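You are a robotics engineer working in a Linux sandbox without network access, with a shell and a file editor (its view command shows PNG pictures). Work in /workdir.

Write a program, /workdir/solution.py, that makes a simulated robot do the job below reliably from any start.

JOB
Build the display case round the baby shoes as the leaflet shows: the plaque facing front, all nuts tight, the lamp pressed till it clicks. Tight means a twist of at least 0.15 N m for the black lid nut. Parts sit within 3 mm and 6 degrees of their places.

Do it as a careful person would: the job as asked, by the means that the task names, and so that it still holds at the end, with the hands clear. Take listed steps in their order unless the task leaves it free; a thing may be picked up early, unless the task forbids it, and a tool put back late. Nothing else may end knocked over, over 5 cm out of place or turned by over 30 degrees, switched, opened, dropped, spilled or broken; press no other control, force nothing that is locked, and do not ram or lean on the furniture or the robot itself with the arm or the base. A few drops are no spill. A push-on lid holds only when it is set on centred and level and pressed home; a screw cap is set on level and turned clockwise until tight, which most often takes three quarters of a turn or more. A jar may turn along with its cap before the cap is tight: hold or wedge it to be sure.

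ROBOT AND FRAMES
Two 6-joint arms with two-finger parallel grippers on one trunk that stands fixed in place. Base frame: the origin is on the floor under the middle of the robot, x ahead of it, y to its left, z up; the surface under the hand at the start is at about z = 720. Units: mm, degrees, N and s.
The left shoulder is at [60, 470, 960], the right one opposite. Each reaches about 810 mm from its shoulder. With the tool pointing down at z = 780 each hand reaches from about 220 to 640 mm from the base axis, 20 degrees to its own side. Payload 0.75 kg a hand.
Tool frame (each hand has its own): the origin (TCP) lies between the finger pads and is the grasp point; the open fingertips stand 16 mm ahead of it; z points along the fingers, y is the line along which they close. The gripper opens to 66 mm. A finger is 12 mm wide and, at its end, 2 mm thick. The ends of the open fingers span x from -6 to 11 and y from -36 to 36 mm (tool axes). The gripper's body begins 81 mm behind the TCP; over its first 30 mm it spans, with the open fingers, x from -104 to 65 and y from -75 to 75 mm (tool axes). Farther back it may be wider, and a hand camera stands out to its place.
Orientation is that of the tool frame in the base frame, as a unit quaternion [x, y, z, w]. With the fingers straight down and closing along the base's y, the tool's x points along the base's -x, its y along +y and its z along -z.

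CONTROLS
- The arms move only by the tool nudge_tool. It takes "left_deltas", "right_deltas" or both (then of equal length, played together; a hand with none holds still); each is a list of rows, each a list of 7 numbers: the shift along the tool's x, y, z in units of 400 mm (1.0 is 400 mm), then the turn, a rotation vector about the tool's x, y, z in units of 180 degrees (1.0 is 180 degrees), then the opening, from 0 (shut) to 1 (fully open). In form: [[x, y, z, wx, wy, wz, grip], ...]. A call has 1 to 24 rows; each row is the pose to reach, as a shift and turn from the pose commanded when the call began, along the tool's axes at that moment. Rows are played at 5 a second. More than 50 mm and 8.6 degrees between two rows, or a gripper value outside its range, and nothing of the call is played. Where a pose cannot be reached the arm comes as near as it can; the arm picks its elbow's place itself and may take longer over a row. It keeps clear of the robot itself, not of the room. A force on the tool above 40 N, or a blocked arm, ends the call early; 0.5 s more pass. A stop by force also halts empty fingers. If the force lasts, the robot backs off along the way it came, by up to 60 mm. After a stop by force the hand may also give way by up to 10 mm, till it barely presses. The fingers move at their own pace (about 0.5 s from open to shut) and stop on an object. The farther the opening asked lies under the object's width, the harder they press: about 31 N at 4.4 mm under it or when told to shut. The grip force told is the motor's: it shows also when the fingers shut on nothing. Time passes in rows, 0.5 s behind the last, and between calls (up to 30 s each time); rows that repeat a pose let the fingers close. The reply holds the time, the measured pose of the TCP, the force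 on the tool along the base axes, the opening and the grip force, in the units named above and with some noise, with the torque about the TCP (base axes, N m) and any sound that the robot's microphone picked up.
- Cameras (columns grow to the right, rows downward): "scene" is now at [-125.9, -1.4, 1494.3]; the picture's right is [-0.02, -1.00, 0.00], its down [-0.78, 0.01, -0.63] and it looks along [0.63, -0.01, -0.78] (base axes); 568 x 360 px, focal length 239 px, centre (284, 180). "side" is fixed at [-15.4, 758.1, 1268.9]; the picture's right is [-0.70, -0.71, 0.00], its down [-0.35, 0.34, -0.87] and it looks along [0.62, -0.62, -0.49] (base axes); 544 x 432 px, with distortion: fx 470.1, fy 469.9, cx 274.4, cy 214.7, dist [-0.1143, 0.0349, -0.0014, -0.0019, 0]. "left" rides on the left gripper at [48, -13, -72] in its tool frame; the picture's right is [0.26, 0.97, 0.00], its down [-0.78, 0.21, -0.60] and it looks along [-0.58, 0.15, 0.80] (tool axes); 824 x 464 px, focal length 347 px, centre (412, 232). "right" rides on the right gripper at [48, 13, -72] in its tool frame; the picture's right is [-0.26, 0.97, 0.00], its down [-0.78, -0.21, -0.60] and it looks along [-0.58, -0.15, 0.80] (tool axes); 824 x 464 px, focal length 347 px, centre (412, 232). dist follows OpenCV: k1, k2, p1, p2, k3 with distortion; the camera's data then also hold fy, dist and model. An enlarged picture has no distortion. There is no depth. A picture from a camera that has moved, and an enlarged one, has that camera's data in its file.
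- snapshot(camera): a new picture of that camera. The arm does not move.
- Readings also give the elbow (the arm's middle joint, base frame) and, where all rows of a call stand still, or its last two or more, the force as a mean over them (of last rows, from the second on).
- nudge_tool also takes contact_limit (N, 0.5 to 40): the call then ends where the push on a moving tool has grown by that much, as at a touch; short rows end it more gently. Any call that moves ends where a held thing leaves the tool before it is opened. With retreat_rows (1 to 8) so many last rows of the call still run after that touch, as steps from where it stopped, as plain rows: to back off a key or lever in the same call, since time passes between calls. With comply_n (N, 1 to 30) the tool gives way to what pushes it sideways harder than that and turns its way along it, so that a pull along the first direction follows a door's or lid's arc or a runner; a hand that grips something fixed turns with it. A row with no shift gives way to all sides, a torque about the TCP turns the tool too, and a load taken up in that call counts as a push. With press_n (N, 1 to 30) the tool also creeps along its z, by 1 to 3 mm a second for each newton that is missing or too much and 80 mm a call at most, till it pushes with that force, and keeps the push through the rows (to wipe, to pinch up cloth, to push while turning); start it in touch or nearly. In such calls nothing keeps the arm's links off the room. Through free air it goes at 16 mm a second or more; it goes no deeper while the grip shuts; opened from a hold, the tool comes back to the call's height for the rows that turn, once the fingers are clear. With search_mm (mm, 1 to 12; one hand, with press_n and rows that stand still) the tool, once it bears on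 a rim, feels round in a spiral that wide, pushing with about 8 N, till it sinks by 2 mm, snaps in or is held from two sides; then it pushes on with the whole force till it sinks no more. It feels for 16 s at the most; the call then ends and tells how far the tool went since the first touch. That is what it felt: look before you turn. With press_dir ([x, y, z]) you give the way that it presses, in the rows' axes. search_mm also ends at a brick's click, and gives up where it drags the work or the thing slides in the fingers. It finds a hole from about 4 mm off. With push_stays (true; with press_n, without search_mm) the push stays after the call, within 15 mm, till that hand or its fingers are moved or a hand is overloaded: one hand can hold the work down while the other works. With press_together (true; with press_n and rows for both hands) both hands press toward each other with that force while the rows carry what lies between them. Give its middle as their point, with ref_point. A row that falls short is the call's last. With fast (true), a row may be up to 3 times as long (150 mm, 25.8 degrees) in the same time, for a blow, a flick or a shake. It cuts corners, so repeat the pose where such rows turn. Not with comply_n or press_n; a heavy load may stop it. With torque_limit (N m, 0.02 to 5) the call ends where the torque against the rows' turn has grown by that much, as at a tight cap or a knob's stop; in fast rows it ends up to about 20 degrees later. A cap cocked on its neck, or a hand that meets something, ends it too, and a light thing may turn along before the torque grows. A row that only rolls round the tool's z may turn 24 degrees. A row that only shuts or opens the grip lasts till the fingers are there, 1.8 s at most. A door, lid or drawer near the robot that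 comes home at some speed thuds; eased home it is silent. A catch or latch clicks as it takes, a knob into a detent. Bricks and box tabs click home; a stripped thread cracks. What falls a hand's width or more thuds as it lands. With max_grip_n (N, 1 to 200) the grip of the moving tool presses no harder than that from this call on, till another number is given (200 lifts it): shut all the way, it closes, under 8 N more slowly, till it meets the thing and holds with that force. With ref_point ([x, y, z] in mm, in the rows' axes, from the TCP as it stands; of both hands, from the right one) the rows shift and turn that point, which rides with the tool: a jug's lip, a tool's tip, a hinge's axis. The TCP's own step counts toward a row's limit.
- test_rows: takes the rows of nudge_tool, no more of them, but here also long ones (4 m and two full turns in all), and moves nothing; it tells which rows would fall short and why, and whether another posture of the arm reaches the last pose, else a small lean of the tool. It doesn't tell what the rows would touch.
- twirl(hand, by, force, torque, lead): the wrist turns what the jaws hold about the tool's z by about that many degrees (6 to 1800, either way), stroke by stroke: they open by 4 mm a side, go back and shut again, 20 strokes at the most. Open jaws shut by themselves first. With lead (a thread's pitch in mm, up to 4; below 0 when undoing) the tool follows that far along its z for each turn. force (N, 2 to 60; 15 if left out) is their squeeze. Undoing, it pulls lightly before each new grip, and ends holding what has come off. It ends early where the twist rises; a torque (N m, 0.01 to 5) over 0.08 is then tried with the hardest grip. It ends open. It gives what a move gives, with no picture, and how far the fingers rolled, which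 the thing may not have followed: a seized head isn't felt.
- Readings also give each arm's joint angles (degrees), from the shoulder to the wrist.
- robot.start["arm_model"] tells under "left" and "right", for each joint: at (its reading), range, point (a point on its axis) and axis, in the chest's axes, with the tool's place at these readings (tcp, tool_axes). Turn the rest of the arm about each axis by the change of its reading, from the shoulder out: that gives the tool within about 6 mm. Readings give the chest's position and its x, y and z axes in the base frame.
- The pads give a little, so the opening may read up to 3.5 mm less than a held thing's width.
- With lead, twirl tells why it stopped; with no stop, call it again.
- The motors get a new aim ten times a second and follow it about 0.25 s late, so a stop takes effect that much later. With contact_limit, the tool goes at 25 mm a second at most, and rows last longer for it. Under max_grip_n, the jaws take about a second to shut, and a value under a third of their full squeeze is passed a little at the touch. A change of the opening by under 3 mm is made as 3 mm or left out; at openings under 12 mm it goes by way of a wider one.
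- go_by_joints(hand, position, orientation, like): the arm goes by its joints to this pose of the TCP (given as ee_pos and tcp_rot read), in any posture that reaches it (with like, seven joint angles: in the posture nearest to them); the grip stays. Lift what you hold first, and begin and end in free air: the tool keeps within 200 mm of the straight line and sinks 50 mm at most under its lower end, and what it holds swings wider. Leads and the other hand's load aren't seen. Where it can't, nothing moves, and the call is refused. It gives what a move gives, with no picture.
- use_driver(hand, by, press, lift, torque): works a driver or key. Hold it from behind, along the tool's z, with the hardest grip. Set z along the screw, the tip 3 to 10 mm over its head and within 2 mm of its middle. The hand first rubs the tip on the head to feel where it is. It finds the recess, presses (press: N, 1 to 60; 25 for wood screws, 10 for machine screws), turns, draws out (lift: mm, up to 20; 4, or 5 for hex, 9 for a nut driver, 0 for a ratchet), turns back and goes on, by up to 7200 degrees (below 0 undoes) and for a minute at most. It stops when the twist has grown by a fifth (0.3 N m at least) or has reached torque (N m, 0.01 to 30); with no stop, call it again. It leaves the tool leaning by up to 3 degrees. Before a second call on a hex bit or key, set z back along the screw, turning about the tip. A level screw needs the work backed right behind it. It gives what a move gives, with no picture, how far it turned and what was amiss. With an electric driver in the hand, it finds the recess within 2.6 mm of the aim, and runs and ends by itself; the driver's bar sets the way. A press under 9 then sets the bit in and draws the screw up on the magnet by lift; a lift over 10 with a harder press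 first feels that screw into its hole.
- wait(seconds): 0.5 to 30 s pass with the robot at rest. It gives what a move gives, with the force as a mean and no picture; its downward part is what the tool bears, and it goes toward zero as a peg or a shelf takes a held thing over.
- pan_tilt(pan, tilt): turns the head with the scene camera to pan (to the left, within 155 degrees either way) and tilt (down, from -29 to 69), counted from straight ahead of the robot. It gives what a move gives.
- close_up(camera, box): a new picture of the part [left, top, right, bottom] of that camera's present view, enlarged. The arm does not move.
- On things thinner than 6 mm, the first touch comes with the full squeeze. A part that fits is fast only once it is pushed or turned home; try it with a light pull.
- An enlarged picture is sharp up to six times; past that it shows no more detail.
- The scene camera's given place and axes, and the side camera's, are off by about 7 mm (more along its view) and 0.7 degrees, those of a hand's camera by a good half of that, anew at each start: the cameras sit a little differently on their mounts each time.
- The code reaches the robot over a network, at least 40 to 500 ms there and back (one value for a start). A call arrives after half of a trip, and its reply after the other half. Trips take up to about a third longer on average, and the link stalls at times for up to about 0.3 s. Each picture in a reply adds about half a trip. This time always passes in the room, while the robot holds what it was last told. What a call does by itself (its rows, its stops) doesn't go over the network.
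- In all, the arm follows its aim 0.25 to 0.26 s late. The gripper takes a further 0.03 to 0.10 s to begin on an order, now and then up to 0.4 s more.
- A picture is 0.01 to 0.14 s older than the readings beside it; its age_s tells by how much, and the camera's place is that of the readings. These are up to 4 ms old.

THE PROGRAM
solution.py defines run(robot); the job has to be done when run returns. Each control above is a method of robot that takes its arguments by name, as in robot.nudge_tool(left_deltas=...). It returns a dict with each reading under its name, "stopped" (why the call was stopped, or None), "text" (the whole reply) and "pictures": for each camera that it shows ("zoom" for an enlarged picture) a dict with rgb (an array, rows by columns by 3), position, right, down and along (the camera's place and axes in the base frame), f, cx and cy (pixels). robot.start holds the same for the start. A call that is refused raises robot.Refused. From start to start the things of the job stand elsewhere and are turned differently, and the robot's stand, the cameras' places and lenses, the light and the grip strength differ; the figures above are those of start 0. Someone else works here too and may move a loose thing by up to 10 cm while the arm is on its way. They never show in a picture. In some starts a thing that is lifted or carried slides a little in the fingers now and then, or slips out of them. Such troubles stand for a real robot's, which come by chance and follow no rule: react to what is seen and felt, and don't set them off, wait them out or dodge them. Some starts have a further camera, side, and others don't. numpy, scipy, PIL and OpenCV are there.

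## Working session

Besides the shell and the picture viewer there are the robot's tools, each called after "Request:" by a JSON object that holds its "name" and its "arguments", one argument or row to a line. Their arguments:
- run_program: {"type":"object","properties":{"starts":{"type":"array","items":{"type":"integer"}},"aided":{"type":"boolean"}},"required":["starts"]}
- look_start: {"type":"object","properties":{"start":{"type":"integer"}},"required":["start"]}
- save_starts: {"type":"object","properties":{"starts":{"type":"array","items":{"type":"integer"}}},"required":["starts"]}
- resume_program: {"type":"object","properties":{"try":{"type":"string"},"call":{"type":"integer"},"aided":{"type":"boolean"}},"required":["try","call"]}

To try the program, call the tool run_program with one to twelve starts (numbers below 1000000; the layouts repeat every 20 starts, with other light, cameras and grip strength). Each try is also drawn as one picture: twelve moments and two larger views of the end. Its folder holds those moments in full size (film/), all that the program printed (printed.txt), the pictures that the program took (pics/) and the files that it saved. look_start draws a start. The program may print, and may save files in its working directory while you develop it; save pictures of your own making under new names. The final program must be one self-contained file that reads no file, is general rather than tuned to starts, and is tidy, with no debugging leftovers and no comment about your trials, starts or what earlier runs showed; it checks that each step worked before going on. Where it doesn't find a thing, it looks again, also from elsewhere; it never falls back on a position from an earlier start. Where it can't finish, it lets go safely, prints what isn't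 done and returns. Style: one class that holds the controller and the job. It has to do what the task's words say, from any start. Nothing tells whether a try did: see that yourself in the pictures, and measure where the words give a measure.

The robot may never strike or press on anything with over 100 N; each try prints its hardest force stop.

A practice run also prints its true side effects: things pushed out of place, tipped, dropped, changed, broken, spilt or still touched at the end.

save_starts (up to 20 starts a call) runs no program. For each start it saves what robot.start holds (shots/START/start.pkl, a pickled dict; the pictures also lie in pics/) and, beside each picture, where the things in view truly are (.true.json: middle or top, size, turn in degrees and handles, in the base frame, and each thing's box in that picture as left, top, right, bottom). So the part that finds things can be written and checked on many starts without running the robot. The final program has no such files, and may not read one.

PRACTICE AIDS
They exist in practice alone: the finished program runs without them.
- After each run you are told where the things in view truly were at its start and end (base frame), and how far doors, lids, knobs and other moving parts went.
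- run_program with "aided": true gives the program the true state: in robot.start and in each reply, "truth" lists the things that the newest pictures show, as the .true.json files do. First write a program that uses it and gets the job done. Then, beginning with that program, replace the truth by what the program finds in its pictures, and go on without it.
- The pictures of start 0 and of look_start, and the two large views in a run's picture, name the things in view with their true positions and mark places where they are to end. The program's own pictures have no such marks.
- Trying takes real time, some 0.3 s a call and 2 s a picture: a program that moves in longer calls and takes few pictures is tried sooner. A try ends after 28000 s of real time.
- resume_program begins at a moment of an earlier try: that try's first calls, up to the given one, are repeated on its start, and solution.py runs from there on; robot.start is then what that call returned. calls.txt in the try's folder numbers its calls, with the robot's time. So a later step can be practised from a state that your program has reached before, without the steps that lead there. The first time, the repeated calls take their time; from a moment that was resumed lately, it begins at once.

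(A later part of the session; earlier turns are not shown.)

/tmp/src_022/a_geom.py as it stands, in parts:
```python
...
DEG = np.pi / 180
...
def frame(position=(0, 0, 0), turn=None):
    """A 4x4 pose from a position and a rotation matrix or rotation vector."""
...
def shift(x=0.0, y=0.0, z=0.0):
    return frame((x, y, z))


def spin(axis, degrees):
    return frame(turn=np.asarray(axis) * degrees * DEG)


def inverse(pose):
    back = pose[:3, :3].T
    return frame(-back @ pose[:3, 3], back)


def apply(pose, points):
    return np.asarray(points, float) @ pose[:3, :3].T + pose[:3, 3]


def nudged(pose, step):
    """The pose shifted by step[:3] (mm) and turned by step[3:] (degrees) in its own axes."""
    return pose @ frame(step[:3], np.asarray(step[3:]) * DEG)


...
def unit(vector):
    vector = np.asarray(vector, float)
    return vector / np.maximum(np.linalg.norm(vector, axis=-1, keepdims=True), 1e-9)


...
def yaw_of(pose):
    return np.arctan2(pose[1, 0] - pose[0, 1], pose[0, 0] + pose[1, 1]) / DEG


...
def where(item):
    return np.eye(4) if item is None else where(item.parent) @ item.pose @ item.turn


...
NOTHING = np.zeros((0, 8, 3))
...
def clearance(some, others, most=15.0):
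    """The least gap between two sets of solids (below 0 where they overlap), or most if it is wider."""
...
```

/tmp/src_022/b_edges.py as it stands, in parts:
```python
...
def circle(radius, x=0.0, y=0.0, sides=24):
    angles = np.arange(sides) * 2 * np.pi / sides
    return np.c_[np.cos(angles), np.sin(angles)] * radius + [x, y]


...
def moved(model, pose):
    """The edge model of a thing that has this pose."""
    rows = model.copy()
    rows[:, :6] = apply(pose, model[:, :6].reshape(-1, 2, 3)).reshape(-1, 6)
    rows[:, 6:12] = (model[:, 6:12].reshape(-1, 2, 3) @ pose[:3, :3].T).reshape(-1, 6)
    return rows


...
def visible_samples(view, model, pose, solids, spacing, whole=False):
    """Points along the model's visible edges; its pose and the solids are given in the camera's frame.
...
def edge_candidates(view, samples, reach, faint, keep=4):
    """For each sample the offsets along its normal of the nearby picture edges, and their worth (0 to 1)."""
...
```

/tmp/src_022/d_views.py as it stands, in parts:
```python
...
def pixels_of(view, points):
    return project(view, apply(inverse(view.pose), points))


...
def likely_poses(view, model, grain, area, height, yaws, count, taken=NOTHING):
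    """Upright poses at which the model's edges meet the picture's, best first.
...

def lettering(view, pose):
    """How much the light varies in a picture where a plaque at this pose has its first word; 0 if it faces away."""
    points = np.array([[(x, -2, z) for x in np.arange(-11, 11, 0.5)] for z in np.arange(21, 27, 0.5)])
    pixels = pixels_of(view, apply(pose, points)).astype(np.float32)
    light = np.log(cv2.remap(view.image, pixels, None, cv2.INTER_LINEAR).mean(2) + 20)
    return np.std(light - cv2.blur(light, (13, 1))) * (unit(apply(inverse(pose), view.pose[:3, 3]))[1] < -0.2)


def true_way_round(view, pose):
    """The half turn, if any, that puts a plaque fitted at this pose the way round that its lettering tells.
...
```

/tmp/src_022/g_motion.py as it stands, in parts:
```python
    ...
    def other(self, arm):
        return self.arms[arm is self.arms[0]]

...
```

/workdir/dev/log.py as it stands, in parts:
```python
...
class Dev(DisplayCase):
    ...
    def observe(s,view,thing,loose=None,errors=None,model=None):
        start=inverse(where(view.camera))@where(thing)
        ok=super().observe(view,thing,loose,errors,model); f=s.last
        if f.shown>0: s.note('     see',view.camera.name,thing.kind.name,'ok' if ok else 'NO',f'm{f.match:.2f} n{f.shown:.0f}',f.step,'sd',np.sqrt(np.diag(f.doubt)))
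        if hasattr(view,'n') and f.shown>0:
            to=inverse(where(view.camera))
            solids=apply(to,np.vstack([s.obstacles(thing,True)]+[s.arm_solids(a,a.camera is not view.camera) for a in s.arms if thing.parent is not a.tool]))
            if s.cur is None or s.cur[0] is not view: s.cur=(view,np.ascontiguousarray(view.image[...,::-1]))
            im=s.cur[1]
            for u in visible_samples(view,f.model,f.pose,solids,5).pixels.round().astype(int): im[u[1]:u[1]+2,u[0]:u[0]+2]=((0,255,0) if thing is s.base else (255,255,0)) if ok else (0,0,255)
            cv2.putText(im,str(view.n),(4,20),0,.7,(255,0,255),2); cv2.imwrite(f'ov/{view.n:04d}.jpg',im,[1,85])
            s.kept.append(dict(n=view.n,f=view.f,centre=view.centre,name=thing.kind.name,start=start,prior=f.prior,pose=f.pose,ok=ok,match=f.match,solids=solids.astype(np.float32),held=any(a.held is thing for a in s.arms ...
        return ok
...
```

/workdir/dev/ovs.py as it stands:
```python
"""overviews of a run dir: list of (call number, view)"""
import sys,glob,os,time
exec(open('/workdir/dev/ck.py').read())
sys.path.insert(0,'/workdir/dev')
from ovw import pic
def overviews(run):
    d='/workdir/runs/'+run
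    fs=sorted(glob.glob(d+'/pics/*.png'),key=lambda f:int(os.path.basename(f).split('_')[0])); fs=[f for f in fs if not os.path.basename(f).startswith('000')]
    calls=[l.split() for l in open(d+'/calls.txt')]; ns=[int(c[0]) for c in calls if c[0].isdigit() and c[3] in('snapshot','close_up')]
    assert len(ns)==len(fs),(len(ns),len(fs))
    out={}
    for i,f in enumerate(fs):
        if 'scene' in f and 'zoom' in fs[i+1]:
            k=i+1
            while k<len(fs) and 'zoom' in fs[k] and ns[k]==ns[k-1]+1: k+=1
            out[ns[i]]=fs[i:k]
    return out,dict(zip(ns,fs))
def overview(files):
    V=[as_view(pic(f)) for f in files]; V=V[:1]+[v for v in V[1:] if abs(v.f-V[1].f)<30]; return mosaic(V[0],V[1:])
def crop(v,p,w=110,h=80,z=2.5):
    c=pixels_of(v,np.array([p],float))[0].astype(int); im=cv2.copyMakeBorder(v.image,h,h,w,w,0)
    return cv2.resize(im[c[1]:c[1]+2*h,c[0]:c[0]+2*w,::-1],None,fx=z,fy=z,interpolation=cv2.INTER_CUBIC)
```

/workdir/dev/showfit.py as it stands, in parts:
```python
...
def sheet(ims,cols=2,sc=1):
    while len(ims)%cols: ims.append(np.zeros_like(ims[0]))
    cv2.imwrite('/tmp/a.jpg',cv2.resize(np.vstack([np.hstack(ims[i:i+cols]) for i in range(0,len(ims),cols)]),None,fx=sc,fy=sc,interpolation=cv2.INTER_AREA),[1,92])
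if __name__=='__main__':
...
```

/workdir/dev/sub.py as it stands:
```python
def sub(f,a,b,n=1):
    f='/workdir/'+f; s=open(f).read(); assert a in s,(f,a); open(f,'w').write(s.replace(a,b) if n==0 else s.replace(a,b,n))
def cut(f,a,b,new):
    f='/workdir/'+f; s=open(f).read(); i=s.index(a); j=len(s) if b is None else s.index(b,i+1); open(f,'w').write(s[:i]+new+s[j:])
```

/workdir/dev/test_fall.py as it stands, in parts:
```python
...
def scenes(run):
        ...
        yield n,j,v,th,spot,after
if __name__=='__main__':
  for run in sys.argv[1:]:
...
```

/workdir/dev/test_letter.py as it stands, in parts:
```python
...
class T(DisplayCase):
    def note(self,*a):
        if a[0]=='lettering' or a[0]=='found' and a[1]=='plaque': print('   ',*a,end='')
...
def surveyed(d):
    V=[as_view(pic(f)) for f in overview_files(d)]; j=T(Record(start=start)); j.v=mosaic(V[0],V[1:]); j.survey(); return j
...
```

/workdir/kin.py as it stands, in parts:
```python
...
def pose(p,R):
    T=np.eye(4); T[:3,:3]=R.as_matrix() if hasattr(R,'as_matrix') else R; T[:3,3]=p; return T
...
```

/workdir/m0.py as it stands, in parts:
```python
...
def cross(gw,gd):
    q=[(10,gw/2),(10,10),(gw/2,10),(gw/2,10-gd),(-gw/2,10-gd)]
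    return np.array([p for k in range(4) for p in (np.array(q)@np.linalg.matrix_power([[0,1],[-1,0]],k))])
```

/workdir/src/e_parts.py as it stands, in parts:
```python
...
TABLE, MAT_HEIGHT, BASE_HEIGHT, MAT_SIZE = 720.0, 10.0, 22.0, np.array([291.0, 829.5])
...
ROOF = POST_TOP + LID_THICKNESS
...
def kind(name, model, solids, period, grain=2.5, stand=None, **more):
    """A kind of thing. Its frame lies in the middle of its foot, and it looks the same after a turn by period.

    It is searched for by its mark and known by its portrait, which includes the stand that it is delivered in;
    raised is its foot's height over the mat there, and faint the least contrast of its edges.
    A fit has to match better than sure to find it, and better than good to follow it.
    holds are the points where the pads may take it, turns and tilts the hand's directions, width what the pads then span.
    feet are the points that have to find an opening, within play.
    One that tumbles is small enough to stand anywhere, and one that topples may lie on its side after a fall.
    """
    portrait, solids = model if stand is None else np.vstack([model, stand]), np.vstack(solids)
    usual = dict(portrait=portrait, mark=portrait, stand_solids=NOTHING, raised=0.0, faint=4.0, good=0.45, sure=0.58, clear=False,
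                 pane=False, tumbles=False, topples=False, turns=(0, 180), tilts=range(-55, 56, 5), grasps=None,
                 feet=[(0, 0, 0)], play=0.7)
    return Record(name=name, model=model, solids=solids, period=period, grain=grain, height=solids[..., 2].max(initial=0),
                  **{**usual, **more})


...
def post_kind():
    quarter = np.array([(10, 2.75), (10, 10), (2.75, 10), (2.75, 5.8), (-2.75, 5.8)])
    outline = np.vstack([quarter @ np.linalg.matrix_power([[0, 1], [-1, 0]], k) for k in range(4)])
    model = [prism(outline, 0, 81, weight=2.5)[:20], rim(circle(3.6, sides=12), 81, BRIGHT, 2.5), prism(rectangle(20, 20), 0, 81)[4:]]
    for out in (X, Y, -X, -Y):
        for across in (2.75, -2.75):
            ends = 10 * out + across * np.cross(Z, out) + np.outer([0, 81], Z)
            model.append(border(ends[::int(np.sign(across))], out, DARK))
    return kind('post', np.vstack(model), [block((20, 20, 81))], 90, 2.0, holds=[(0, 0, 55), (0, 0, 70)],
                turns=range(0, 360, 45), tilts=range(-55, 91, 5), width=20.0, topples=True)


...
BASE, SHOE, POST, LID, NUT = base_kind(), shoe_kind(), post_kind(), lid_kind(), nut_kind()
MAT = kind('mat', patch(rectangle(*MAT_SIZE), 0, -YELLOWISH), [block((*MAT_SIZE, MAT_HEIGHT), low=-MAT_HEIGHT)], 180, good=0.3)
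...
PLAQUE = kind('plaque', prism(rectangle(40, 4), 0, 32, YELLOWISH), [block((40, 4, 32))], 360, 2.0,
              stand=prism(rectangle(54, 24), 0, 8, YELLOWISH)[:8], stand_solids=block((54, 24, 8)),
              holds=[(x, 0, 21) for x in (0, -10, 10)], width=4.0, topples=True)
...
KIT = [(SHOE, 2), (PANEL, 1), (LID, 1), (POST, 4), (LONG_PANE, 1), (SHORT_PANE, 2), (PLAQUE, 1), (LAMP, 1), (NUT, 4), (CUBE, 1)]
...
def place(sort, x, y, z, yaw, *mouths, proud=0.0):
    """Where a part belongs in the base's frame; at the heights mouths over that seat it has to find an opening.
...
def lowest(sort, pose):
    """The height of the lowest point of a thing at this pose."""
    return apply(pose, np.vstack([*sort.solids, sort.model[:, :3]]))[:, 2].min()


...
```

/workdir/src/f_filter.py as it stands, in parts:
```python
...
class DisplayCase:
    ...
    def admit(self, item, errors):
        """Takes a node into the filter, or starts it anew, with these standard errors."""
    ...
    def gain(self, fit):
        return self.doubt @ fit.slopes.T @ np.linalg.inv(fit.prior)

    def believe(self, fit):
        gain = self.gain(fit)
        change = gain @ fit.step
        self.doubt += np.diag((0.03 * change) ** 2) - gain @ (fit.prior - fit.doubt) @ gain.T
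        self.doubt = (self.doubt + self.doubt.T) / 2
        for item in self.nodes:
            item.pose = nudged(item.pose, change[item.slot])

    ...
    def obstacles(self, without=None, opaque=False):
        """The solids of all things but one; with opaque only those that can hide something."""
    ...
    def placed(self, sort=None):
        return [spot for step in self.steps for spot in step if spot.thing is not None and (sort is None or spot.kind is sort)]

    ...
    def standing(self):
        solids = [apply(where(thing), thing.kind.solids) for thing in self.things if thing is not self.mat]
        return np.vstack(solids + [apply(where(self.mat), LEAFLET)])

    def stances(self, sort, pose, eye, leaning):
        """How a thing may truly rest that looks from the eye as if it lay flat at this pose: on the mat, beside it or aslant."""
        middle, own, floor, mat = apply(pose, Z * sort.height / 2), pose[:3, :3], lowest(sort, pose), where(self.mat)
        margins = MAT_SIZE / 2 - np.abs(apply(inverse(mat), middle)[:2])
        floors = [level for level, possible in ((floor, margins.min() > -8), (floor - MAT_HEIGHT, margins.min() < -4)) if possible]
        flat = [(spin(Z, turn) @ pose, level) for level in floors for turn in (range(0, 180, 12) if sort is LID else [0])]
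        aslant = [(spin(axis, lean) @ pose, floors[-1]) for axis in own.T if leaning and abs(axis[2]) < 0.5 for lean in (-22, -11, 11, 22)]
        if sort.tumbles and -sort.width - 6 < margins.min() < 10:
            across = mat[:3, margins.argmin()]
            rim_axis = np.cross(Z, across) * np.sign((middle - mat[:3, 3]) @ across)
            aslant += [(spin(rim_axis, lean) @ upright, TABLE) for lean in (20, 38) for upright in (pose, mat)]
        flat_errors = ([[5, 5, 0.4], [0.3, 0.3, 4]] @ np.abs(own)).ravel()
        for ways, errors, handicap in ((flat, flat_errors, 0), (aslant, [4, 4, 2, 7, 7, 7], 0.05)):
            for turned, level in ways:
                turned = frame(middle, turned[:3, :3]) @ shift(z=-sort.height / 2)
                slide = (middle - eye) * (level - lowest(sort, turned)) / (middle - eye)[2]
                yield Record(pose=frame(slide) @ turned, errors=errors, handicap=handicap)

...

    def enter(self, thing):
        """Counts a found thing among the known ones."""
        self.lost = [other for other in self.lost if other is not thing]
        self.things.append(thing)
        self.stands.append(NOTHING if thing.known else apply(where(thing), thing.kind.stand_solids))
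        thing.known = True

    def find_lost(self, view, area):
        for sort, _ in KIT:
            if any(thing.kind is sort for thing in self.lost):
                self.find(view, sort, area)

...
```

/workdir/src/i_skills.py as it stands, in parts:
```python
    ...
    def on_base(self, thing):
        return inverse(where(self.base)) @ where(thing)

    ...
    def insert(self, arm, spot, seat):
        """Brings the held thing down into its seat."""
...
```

```bash
cd /workdir && cat > /tmp/t7.py <<'E'
exec(open('/workdir/dev/test_fall.py').read().split("if __name__")[0])
ims=[]
def draw(v,th,f,p,label):
    im=crop(v,p,60,45,4); c=pixels_of(v,np.array([p],float))[0].astype(int)
    sol=apply(inverse(v.pose),j.obstacles(th,True))
    S=visible_samples(v,th.kind.model,f.pose,sol,2)
    off,w=edge_candidates(v,S,4,th.kind.faint); ok=(w*np.exp(-off**2/2)).max(1)
    for u,k in zip((S.pixels-c+[60,45]+.5)*4,ok): cv2.circle(im,tuple(u.astype(int).tolist()),1,(0,255,0) if k>.5 else (0,0,255),-1)
    cv2.putText(im,label,(4,20),0,.6,(255,0,255),2); return im
for run,n0,mid,ax in (('023_start303',286,(570,-31,740),(-.37,.93,0)),('023_start308',355,(563,6,753),(-.92,-.13,.37)),('023_start316',296,(511,-68,753),(-.93,0,.37))):
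    for n,j,v,th,spot,after in scenes(run):
        if n!=n0: continue
        v.pose=where(v.camera); ax=unit(ax); x=unit(np.cross(Z,ax)); 
        th.pose=frame(mid,np.c_[x,np.cross(ax,x),ax])@shift(z=-40.5); j.admit(th,[5,5,5,4,4,4]); f=j.sight(v,th); print(run,f.match,f.support,f.step)
        ims+=[crop(v,mid,60,45,4),draw(v,th,f,mid,f'{f.match:.2f}')]
        old=j.sight; R=[]
        def sight(view,thing,model=None):
            f=old(view,thing,model); R.append((round(f.match,2),round(f.support),apply(where(thing),Z*40.5),where(thing)[:3,2])); return f
        j.sight=sight; j.find_lost(v,j.area)
        for r in sorted([r for r in R if np.linalg.norm(r[2]-mid)<35],key=lambda r:-r[0])[:6]: print('   ',r)
cv2.imwrite('/tmp/a.jpg',np.vstack([np.hstack(ims[i::2]) for i in (0,1)]))
E
python3 /tmp/t7.py
```

```text
023_start303 0.5960694251558942 78.53902402289967 [-3.7  1.3 -2.4  5.6 -4.9 -1.7]
    (np.float64(0.67), 83, array([572.3, -26.5, 743. ]), array([-0.4,  0.9,  0. ]))
    (np.float64(0.67), 84, array([566. , -31.3, 745.8]), array([-0.4,  0.9,  0.1]))
    (np.float64(0.65), 77, array([578.3, -44.4, 743. ]), array([-0.4,  0.9,  0. ]))
    (np.float64(0.64), 80, array([574.3, -34.5, 743. ]), array([-0.4,  0.9,  0. ]))
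    (np.float64(0.62), 71, array([573.5, -26.5, 741.7]), array([-0.4,  0.9,  0. ]))
    (np.float64(0.62), 73, array([570.1, -34.2, 747.5]), array([-0.3,  0.9, -0.2]))
023_start308 0.7708455725095184 70.20594323652548 [-2.1 -5.7  1.3 -2.7  1.6 -2.8]
023_start316 0.7868344618377141 57.37561304989374 [  4.3 -10.1   1.8  -6.9  -0.4   1. ]
    (np.float64(0.64), 46, array([528.8, -72.1, 770.5]), array([0., 0., 1.]))
    (np.float64(0.5), 44, array([516.8, -68.1, 770.5]), array([0., 0., 1.]))
    (np.float64(0.36), 45, array([518.8, -60.1, 770.5]), array([0., 0., 1.]))
```

View /tmp/a.jpg

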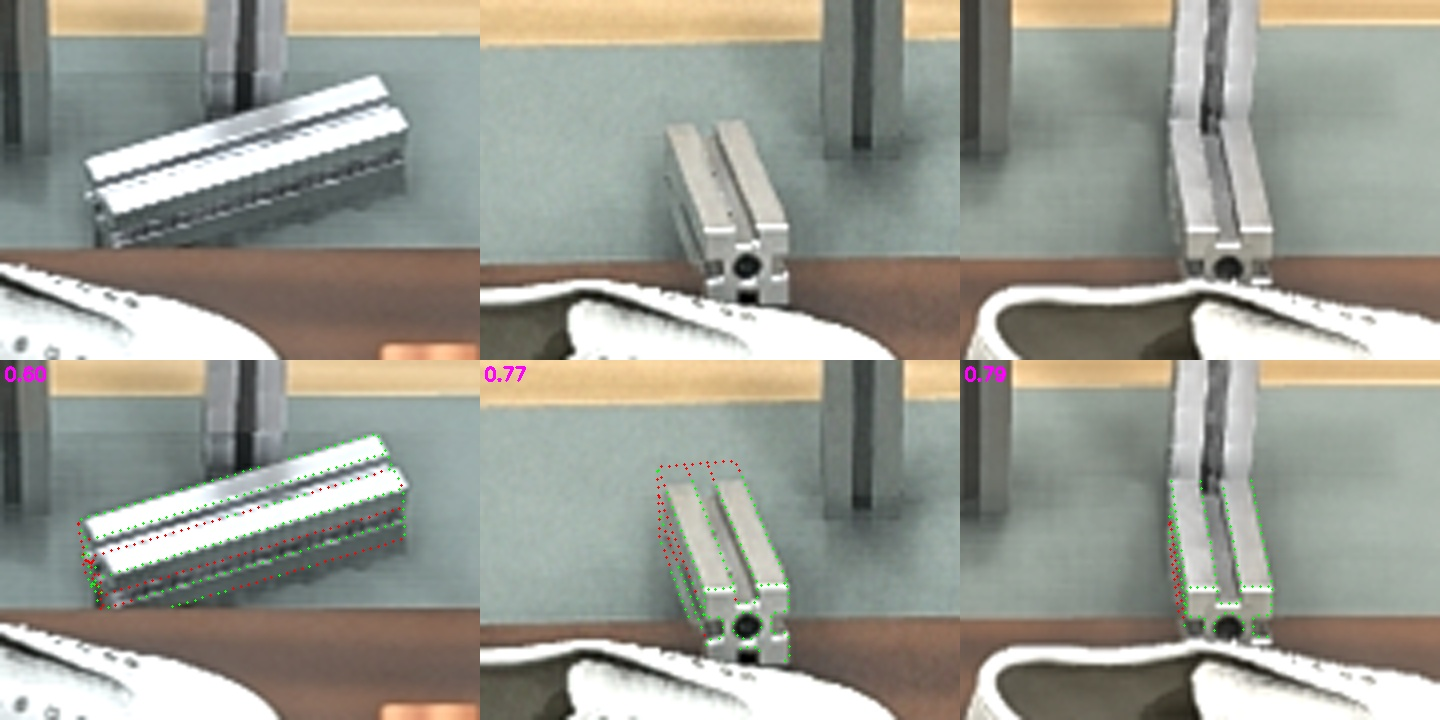

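```bash
cd /workdir && python3 - <<'E'
import sys; sys.path.insert(0,'dev')
from sub import sub,cut
f='src/f_filter.py'
cut(f,"    def stances(self, sort, pose, eye, leaning):","    def enter(self, thing):",'''    def stances(self, sort, pose, eye, leans):
        """How a thing may truly rest that looks from the eye as if it had this pose: on the mat, beside it or aslant."""
        middle, own, floor, mat = apply(pose, Z * sort.height / 2), pose[:3, :3], lowest(sort, pose), where(self.mat)
        margins = MAT_SIZE / 2 - np.abs(apply(inverse(mat), middle)[:2])
        floors = [level for level, possible in ((floor, margins.min() > -8), (floor - MAT_HEIGHT, margins.min() < -4)) if possible]
        turns = range(0, 180, 12) if sort is LID else [0] if np.abs(own[2]).max() > 0.99 else []
        flat = [(spin(Z, turn) @ pose, level) for level in floors for turn in turns]
        aslant = [(spin(axis, lean) @ pose, floors[-1]) for axis in own.T if abs(axis[2]) < 0.1 for lean in leans]
        if sort.tumbles and -sort.width - 6 < margins.min() < 10:
            across = mat[:3, margins.argmin()]
            rim_axis = np.cross(Z, across) * np.sign((middle - mat[:3, 3]) @ across)
            aslant += [(spin(rim_axis, lean) @ upright, TABLE) for lean in (20, 38) for upright in (pose, mat)]
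        for ways, errors in ((flat, ([[5, 5, 0.4], [0.3, 0.3, 4]] @ np.abs(own)).ravel()), (aslant, [4, 4, 2, 7, 7, 7])):
            for turned, level in ways:
                turned = frame(middle, turned[:3, :3]) @ shift(z=-sort.height / 2)
                slide = (middle - eye) * (level - lowest(sort, turned)) / (middle - eye)[2]
                yield Record(pose=frame(slide) @ turned, errors=errors, aslant=ways is aslant)

    def candidates(self, view, sort, area, count, fallen):
        """Lists of stances in which things of a kind may rest; the likelier lists come first."""
        base = where(self.base)
        floors = [(area, TABLE + MAT_HEIGHT + sort.raised, self.standing())]
        top = np.array([np.maximum(area[0], base[:2, 3] - [80, 115]), np.minimum(area[1], base[:2, 3] + [80, 115])])
        if (sort.tumbles or fallen) and np.all(top[1] - top[0] > 20):
            floors.append((top, base[2, 3] + ROOF * len(self.placed(LID)), NOTHING))
        for (area, level, taken), tip in itertools.product(floors, (0,) + sort.topples * fallen):
            side = spin(X, -tip) @ shift(z=-sort.height / 2)
            side[2, 3] -= lowest(sort, side)
            mark = moved(sort.model if fallen and sort is PLAQUE else sort.mark, side)
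            period = 180 if sort is PLAQUE else 360 if tip else 0 if sort is LID else sort.period
            stride = min(15.0, 2.4 * sort.grain / np.ptp(mark[:, :2], axis=0).max() / DEG)
            square, every = (np.arange(0, max(period, 1), step) + yaw_of(base) for step in (90, stride))
            for yaws in [every] if fallen or len(every) < 8 else [square, every]:
                poses = likely_poses(view, mark, sort.grain, area, level, yaws, count, taken)
                yield [stance for rank, pose in enumerate(poses) for stance in
                       self.stances(sort, pose @ side, view.pose[:3, 3], range(-22, 23, 11) if fallen and rank < 4 else [])]

    def can_rest(self, sort, pose, aslant):
        """Whether a thing has room at this pose and, if it is aslant, something to lean on."""
        solids = apply(pose, sort.solids)
        props = np.vstack([self.standing(), *self.stands, shift(z=-5)[2, 3] * Z + apply(where(self.mat), MAT.solids)])
        return clearance(solids, self.standing()) > (-7 if aslant else -1) and (not aslant or clearance(solids, props) < 3.5)

    def doubted(self, thing, pose):
        """Whether a thing has been looked for in vain at about this place."""
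        return any(sort is thing.kind and np.linalg.norm(pose[:3, 3] - point) < 12 for sort, point in self.mirages)

    def find(self, view, sort, area):
        """Looks in a picture for the lost things of a kind; in an unlikely place one has to show plainly."""
        missing = [thing for thing in self.lost if thing.kind is sort]
        fallen = any(thing.known for thing in missing)
        view.pose, models = where(view.camera), [sort.portrait] + [sort.model] * (fallen and sort is PLAQUE)

        def fitted(pose, stance):
            thing = missing[0]
            thing.pose = pose
            if sort is PLAQUE and not brassy(view, pose) or clearance(apply(pose, sort.solids), self.standing()) < -10:
                return None
            fit = max((self.sight(view, self.admit(thing, stance.errors), model) for model in models), key=lambda fit: fit.match)
            fit.found, fit.stance = nudged(pose, self.gain(fit)[thing.slot] @ fit.step), stance
            far = all(other.known and np.linalg.norm(fit.found[:2, 3] - other.last) > 170 for other in missing)
            unlikely = far or self.doubted(thing, fit.found) or sort.pane and thing.home is not None
            fit.worth = fit.match - 0.07 * stance.aslant
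            shows = fit.worth > (0.82 if unlikely else sort.sure) and fit.support > 12
            return fit if shows and self.can_rest(sort, fit.found, stance.aslant) else None

        batches = self.candidates(view, sort, area, 2 * len(missing) + (4 if sort.width > 30 else 10), fallen)
        for stances in [sum(batches, [])] if fallen else batches:
            for first in sorted((fit for stance in stances if (fit := fitted(stance.pose, stance))), key=lambda fit: -fit.worth):
                flip = true_way_round(view, where(view.camera) @ first.pose) if sort is PLAQUE else shift()
                if fit := fitted(first.found @ flip, first.stance):
                    self.believe(fit)
                    self.enter(missing.pop(0))
                    self.note('found', sort.name, self.on_base(self.things[-1])[:3, 3], where(self.things[-1])[:3, 2], where(self.things[-1])[:3, 1], view.camera.name, fit.match, fit.support, fit.stance.aslant)
                    if not missing:
                        return

''')
sub(f,"shift(z=-5)[2, 3] * Z + apply(where(self.mat), MAT.solids)","apply(where(self.mat), MAT.solids) - 5 * Z")
f='src/e_parts.py'
sub(f,"and one that topples may lie on its side after a fall.","and after a fall it may be tipped by the angles topples.")
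sub(f,"topples=False","topples=()")
sub(f,"width=20.0, topples=True","width=20.0, topples=(90, 68)")
sub(f,"topples=True","topples=(90,)",0)
f='src/d_views.py'
sub(f,'''def lettering(view, pose):''','''def colours_at(view, points):
    """The logarithms of a picture's colours at a grid of points."""
    return np.log(cv2.remap(view.image, pixels_of(view, points).astype(np.float32), None, cv2.INTER_LINEAR) + 20.0)


def brassy(view, pose):
    """Whether a picture is yellower than wood where a plaque at this pose would be."""
    colours = colours_at(view, apply(pose, [[(x, 0, z) for x in range(-12, 13, 6)] for z in range(12, 31, 6)]))
    return np.percentile(colours[..., 1] - colours[..., 2], 70) > 0.6


def lettering(view, pose):''')
sub(f,'''    pixels = pixels_of(view, apply(pose, points)).astype(np.float32)
    light = np.log(cv2.remap(view.image, pixels, None, cv2.INTER_LINEAR).mean(2) + 20)
''','''    light = colours_at(view, apply(pose, points)).mean(2)
''')
E
cat > /tmp/t8.py <<'E'
exec(open('/workdir/dev/test_letter.py').read().split("if __name__")[0])
KIT[:]=[(PLAQUE,1)]
def brassy(view,pose): return True
def val(view,pose):
    colours = colours_at(view, apply(pose, [[(x, 0, z) for x in range(-12, 13, 6)] for z in range(12, 31, 6)]))
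    return np.percentile(colours[..., 1] - colours[..., 2], 70)
T.note=lambda *a:None
for d in sorted(glob.glob('/workdir/runs/02[0-3]_*'))[int(sys.argv[1])::2]:
    try:
        j=surveyed(d); p=where(j.things[2]); v=j.v
        flips=[shift(z=16) @ turn @ shift(z=-16) for turn in (shift(), spin(Z, 180))]
        print(d[-3:],'plaque',round(val(v,p),2),'table',round(val(v,shift(y=-130,z=-20)@p),2),round(val(v,shift(230,y=-20,z=-20)@p),2),'front',(-p[0,1]).round(1),[round(lettering(v,p@f),3) for f in flips],flush=True)
    except Exception as e: print(d,repr(e))
E
(python3 /tmp/t8.py 0 > /tmp/f1.txt & python3 /tmp/t8.py 1 > /tmp/f2.txt; wait); cat /tmp/f1.txt /tmp/f2.txt | sed 's/np.float[0-9]*//g' | paste - - 
```

```text
221 plaque 0.84 table 0.32 0.17 front -1.0 [(0.102), (0.0)]	227 plaque 0.73 table 0.27 0.09 front -1.0 [(0.107), (0.0)]
237 plaque 0.67 table 0.26 0.08 front -1.0 [(0.15), (0.0)]	240 plaque 0.75 table 0.26 0.21 front -1.0 [(0.09), (0.0)]
261 plaque 0.76 table 0.26 0.1 front -1.0 [(0.093), (0.0)]	263 plaque 0.74 table 0.27 0.08 front -1.0 [(0.12), (0.0)]
266 plaque 0.69 table 0.33 0.13 front -1.0 [(0.135), (0.0)]	269 plaque 0.8 table 0.28 0.1 front -1.0 [(0.104), (0.0)]
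274 plaque 0.75 table 0.25 0.09 front -1.0 [(0.122), (0.0)]	278 plaque 0.72 table 0.26 0.09 front -1.0 [(0.095), (0.0)]
280 plaque 0.72 table 0.24 0.22 front -1.0 [(0.098), (0.0)]	284 plaque 0.76 table 0.28 0.1 front -1.0 [(0.1), (0.0)]
286 plaque 0.77 table 0.31 0.12 front -1.0 [(0.094), (0.0)]	289 plaque 0.78 table 0.3 0.14 front -1.0 [(0.113), (0.0)]
291 plaque 0.77 table 0.28 0.09 front -1.0 [(0.098), (0.0)]	295 plaque 0.67 table 0.28 0.1 front -1.0 [(0.144), (0.0)]
301 plaque 0.8 table 0.31 0.15 front -1.0 [(0.144), (0.0)]	303 plaque 0.72 table 0.28 0.1 front -1.0 [(0.09), (0.0)]
306 plaque 0.67 table 0.26 0.06 front -1.0 [(0.132), (0.0)]	308 plaque 0.78 table 0.3 0.1 front -1.0 [(0.105), (0.0)]
314 plaque 0.69 table 0.26 0.1 front -1.0 [(0.138), (0.0)]	317 plaque 0.78 table 0.3 0.12 front -1.0 [(0.1), (0.0)]
225 plaque 0.78 table 0.3 0.11 front -1.0 [(0.107), (0.0)]	229 plaque 0.74 table 0.28 0.11 front -1.0 [(0.087), (0.0)]
238 plaque 0.76 table 0.33 0.15 front -1.0 [(0.105), (0.0)]	243 plaque 0.8 table 0.32 0.14 front -1.0 [(0.118), (0.0)]
262 plaque 0.67 table 0.26 0.18 front -1.0 [(0.134), (0.0)]	264 plaque 0.72 table 0.28 0.11 front -1.0 [(0.147), (0.0)]
267 plaque 0.72 table 0.28 0.11 front -1.0 [(0.111), (0.0)]	272 plaque 0.76 table 0.25 0.19 front -1.0 [(0.119), (0.0)]
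277 plaque 0.71 table 0.26 0.08 front -1.0 [(0.115), (0.0)]	279 plaque 0.73 table 0.28 0.1 front -1.0 [(0.122), (0.0)]
283 plaque 0.75 table 0.29 0.08 front -1.0 [(0.118), (0.0)]	285 plaque 0.73 table 0.29 0.11 front -1.0 [(0.097), (0.0)]
288 plaque 0.77 table 0.3 0.13 front -1.0 [(0.08), (0.0)]	290 plaque 0.75 table 0.32 0.15 front -1.0 [(0.116), (0.0)]
293 plaque 0.76 table 0.24 0.06 front -1.0 [(0.08), (0.0)]	296 plaque 0.69 table 0.23 0.07 front -1.0 [(0.107), (0.0)]
302 plaque 0.79 table 0.3 0.22 front -1.0 [(0.104), (0.0)]	304 plaque 0.78 table 0.28 0.1 front -1.0 [(0.086), (0.0)]
307 plaque 0.7 table 0.28 0.13 front -1.0 [(0.138), (0.0)]	312 plaque 0.79 table 0.29 0.26 front -1.0 [(0.083), (0.0)]
316 plaque 0.78 table 0.3 0.13 front -1.0 [(0.119), (0.0)]	319 plaque 0.76 table 0.31 0.13 front -1.0 [(0.105), (0.0)]
```

```bash
cd /workdir; wc -l src/*; grep -n "brassy" src/*.py
```

```text
   144 src/a_geom.py
   210 src/b_edges.py
    77 src/c_arm.py
   113 src/d_views.py
   197 src/e_parts.py
   374 src/f_filter.py
   169 src/g_motion.py
   220 src/h_plan.py
   471 src/i_skills.py
     4 src/z_run.txt
  1979 total
src/d_views.py:90:def brassy(view, pose):
src/f_filter.py:266:            if sort is PLAQUE and not brassy(view, pose) or clearance(apply(pose, sort.solids), self.standing()) < -10:
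```

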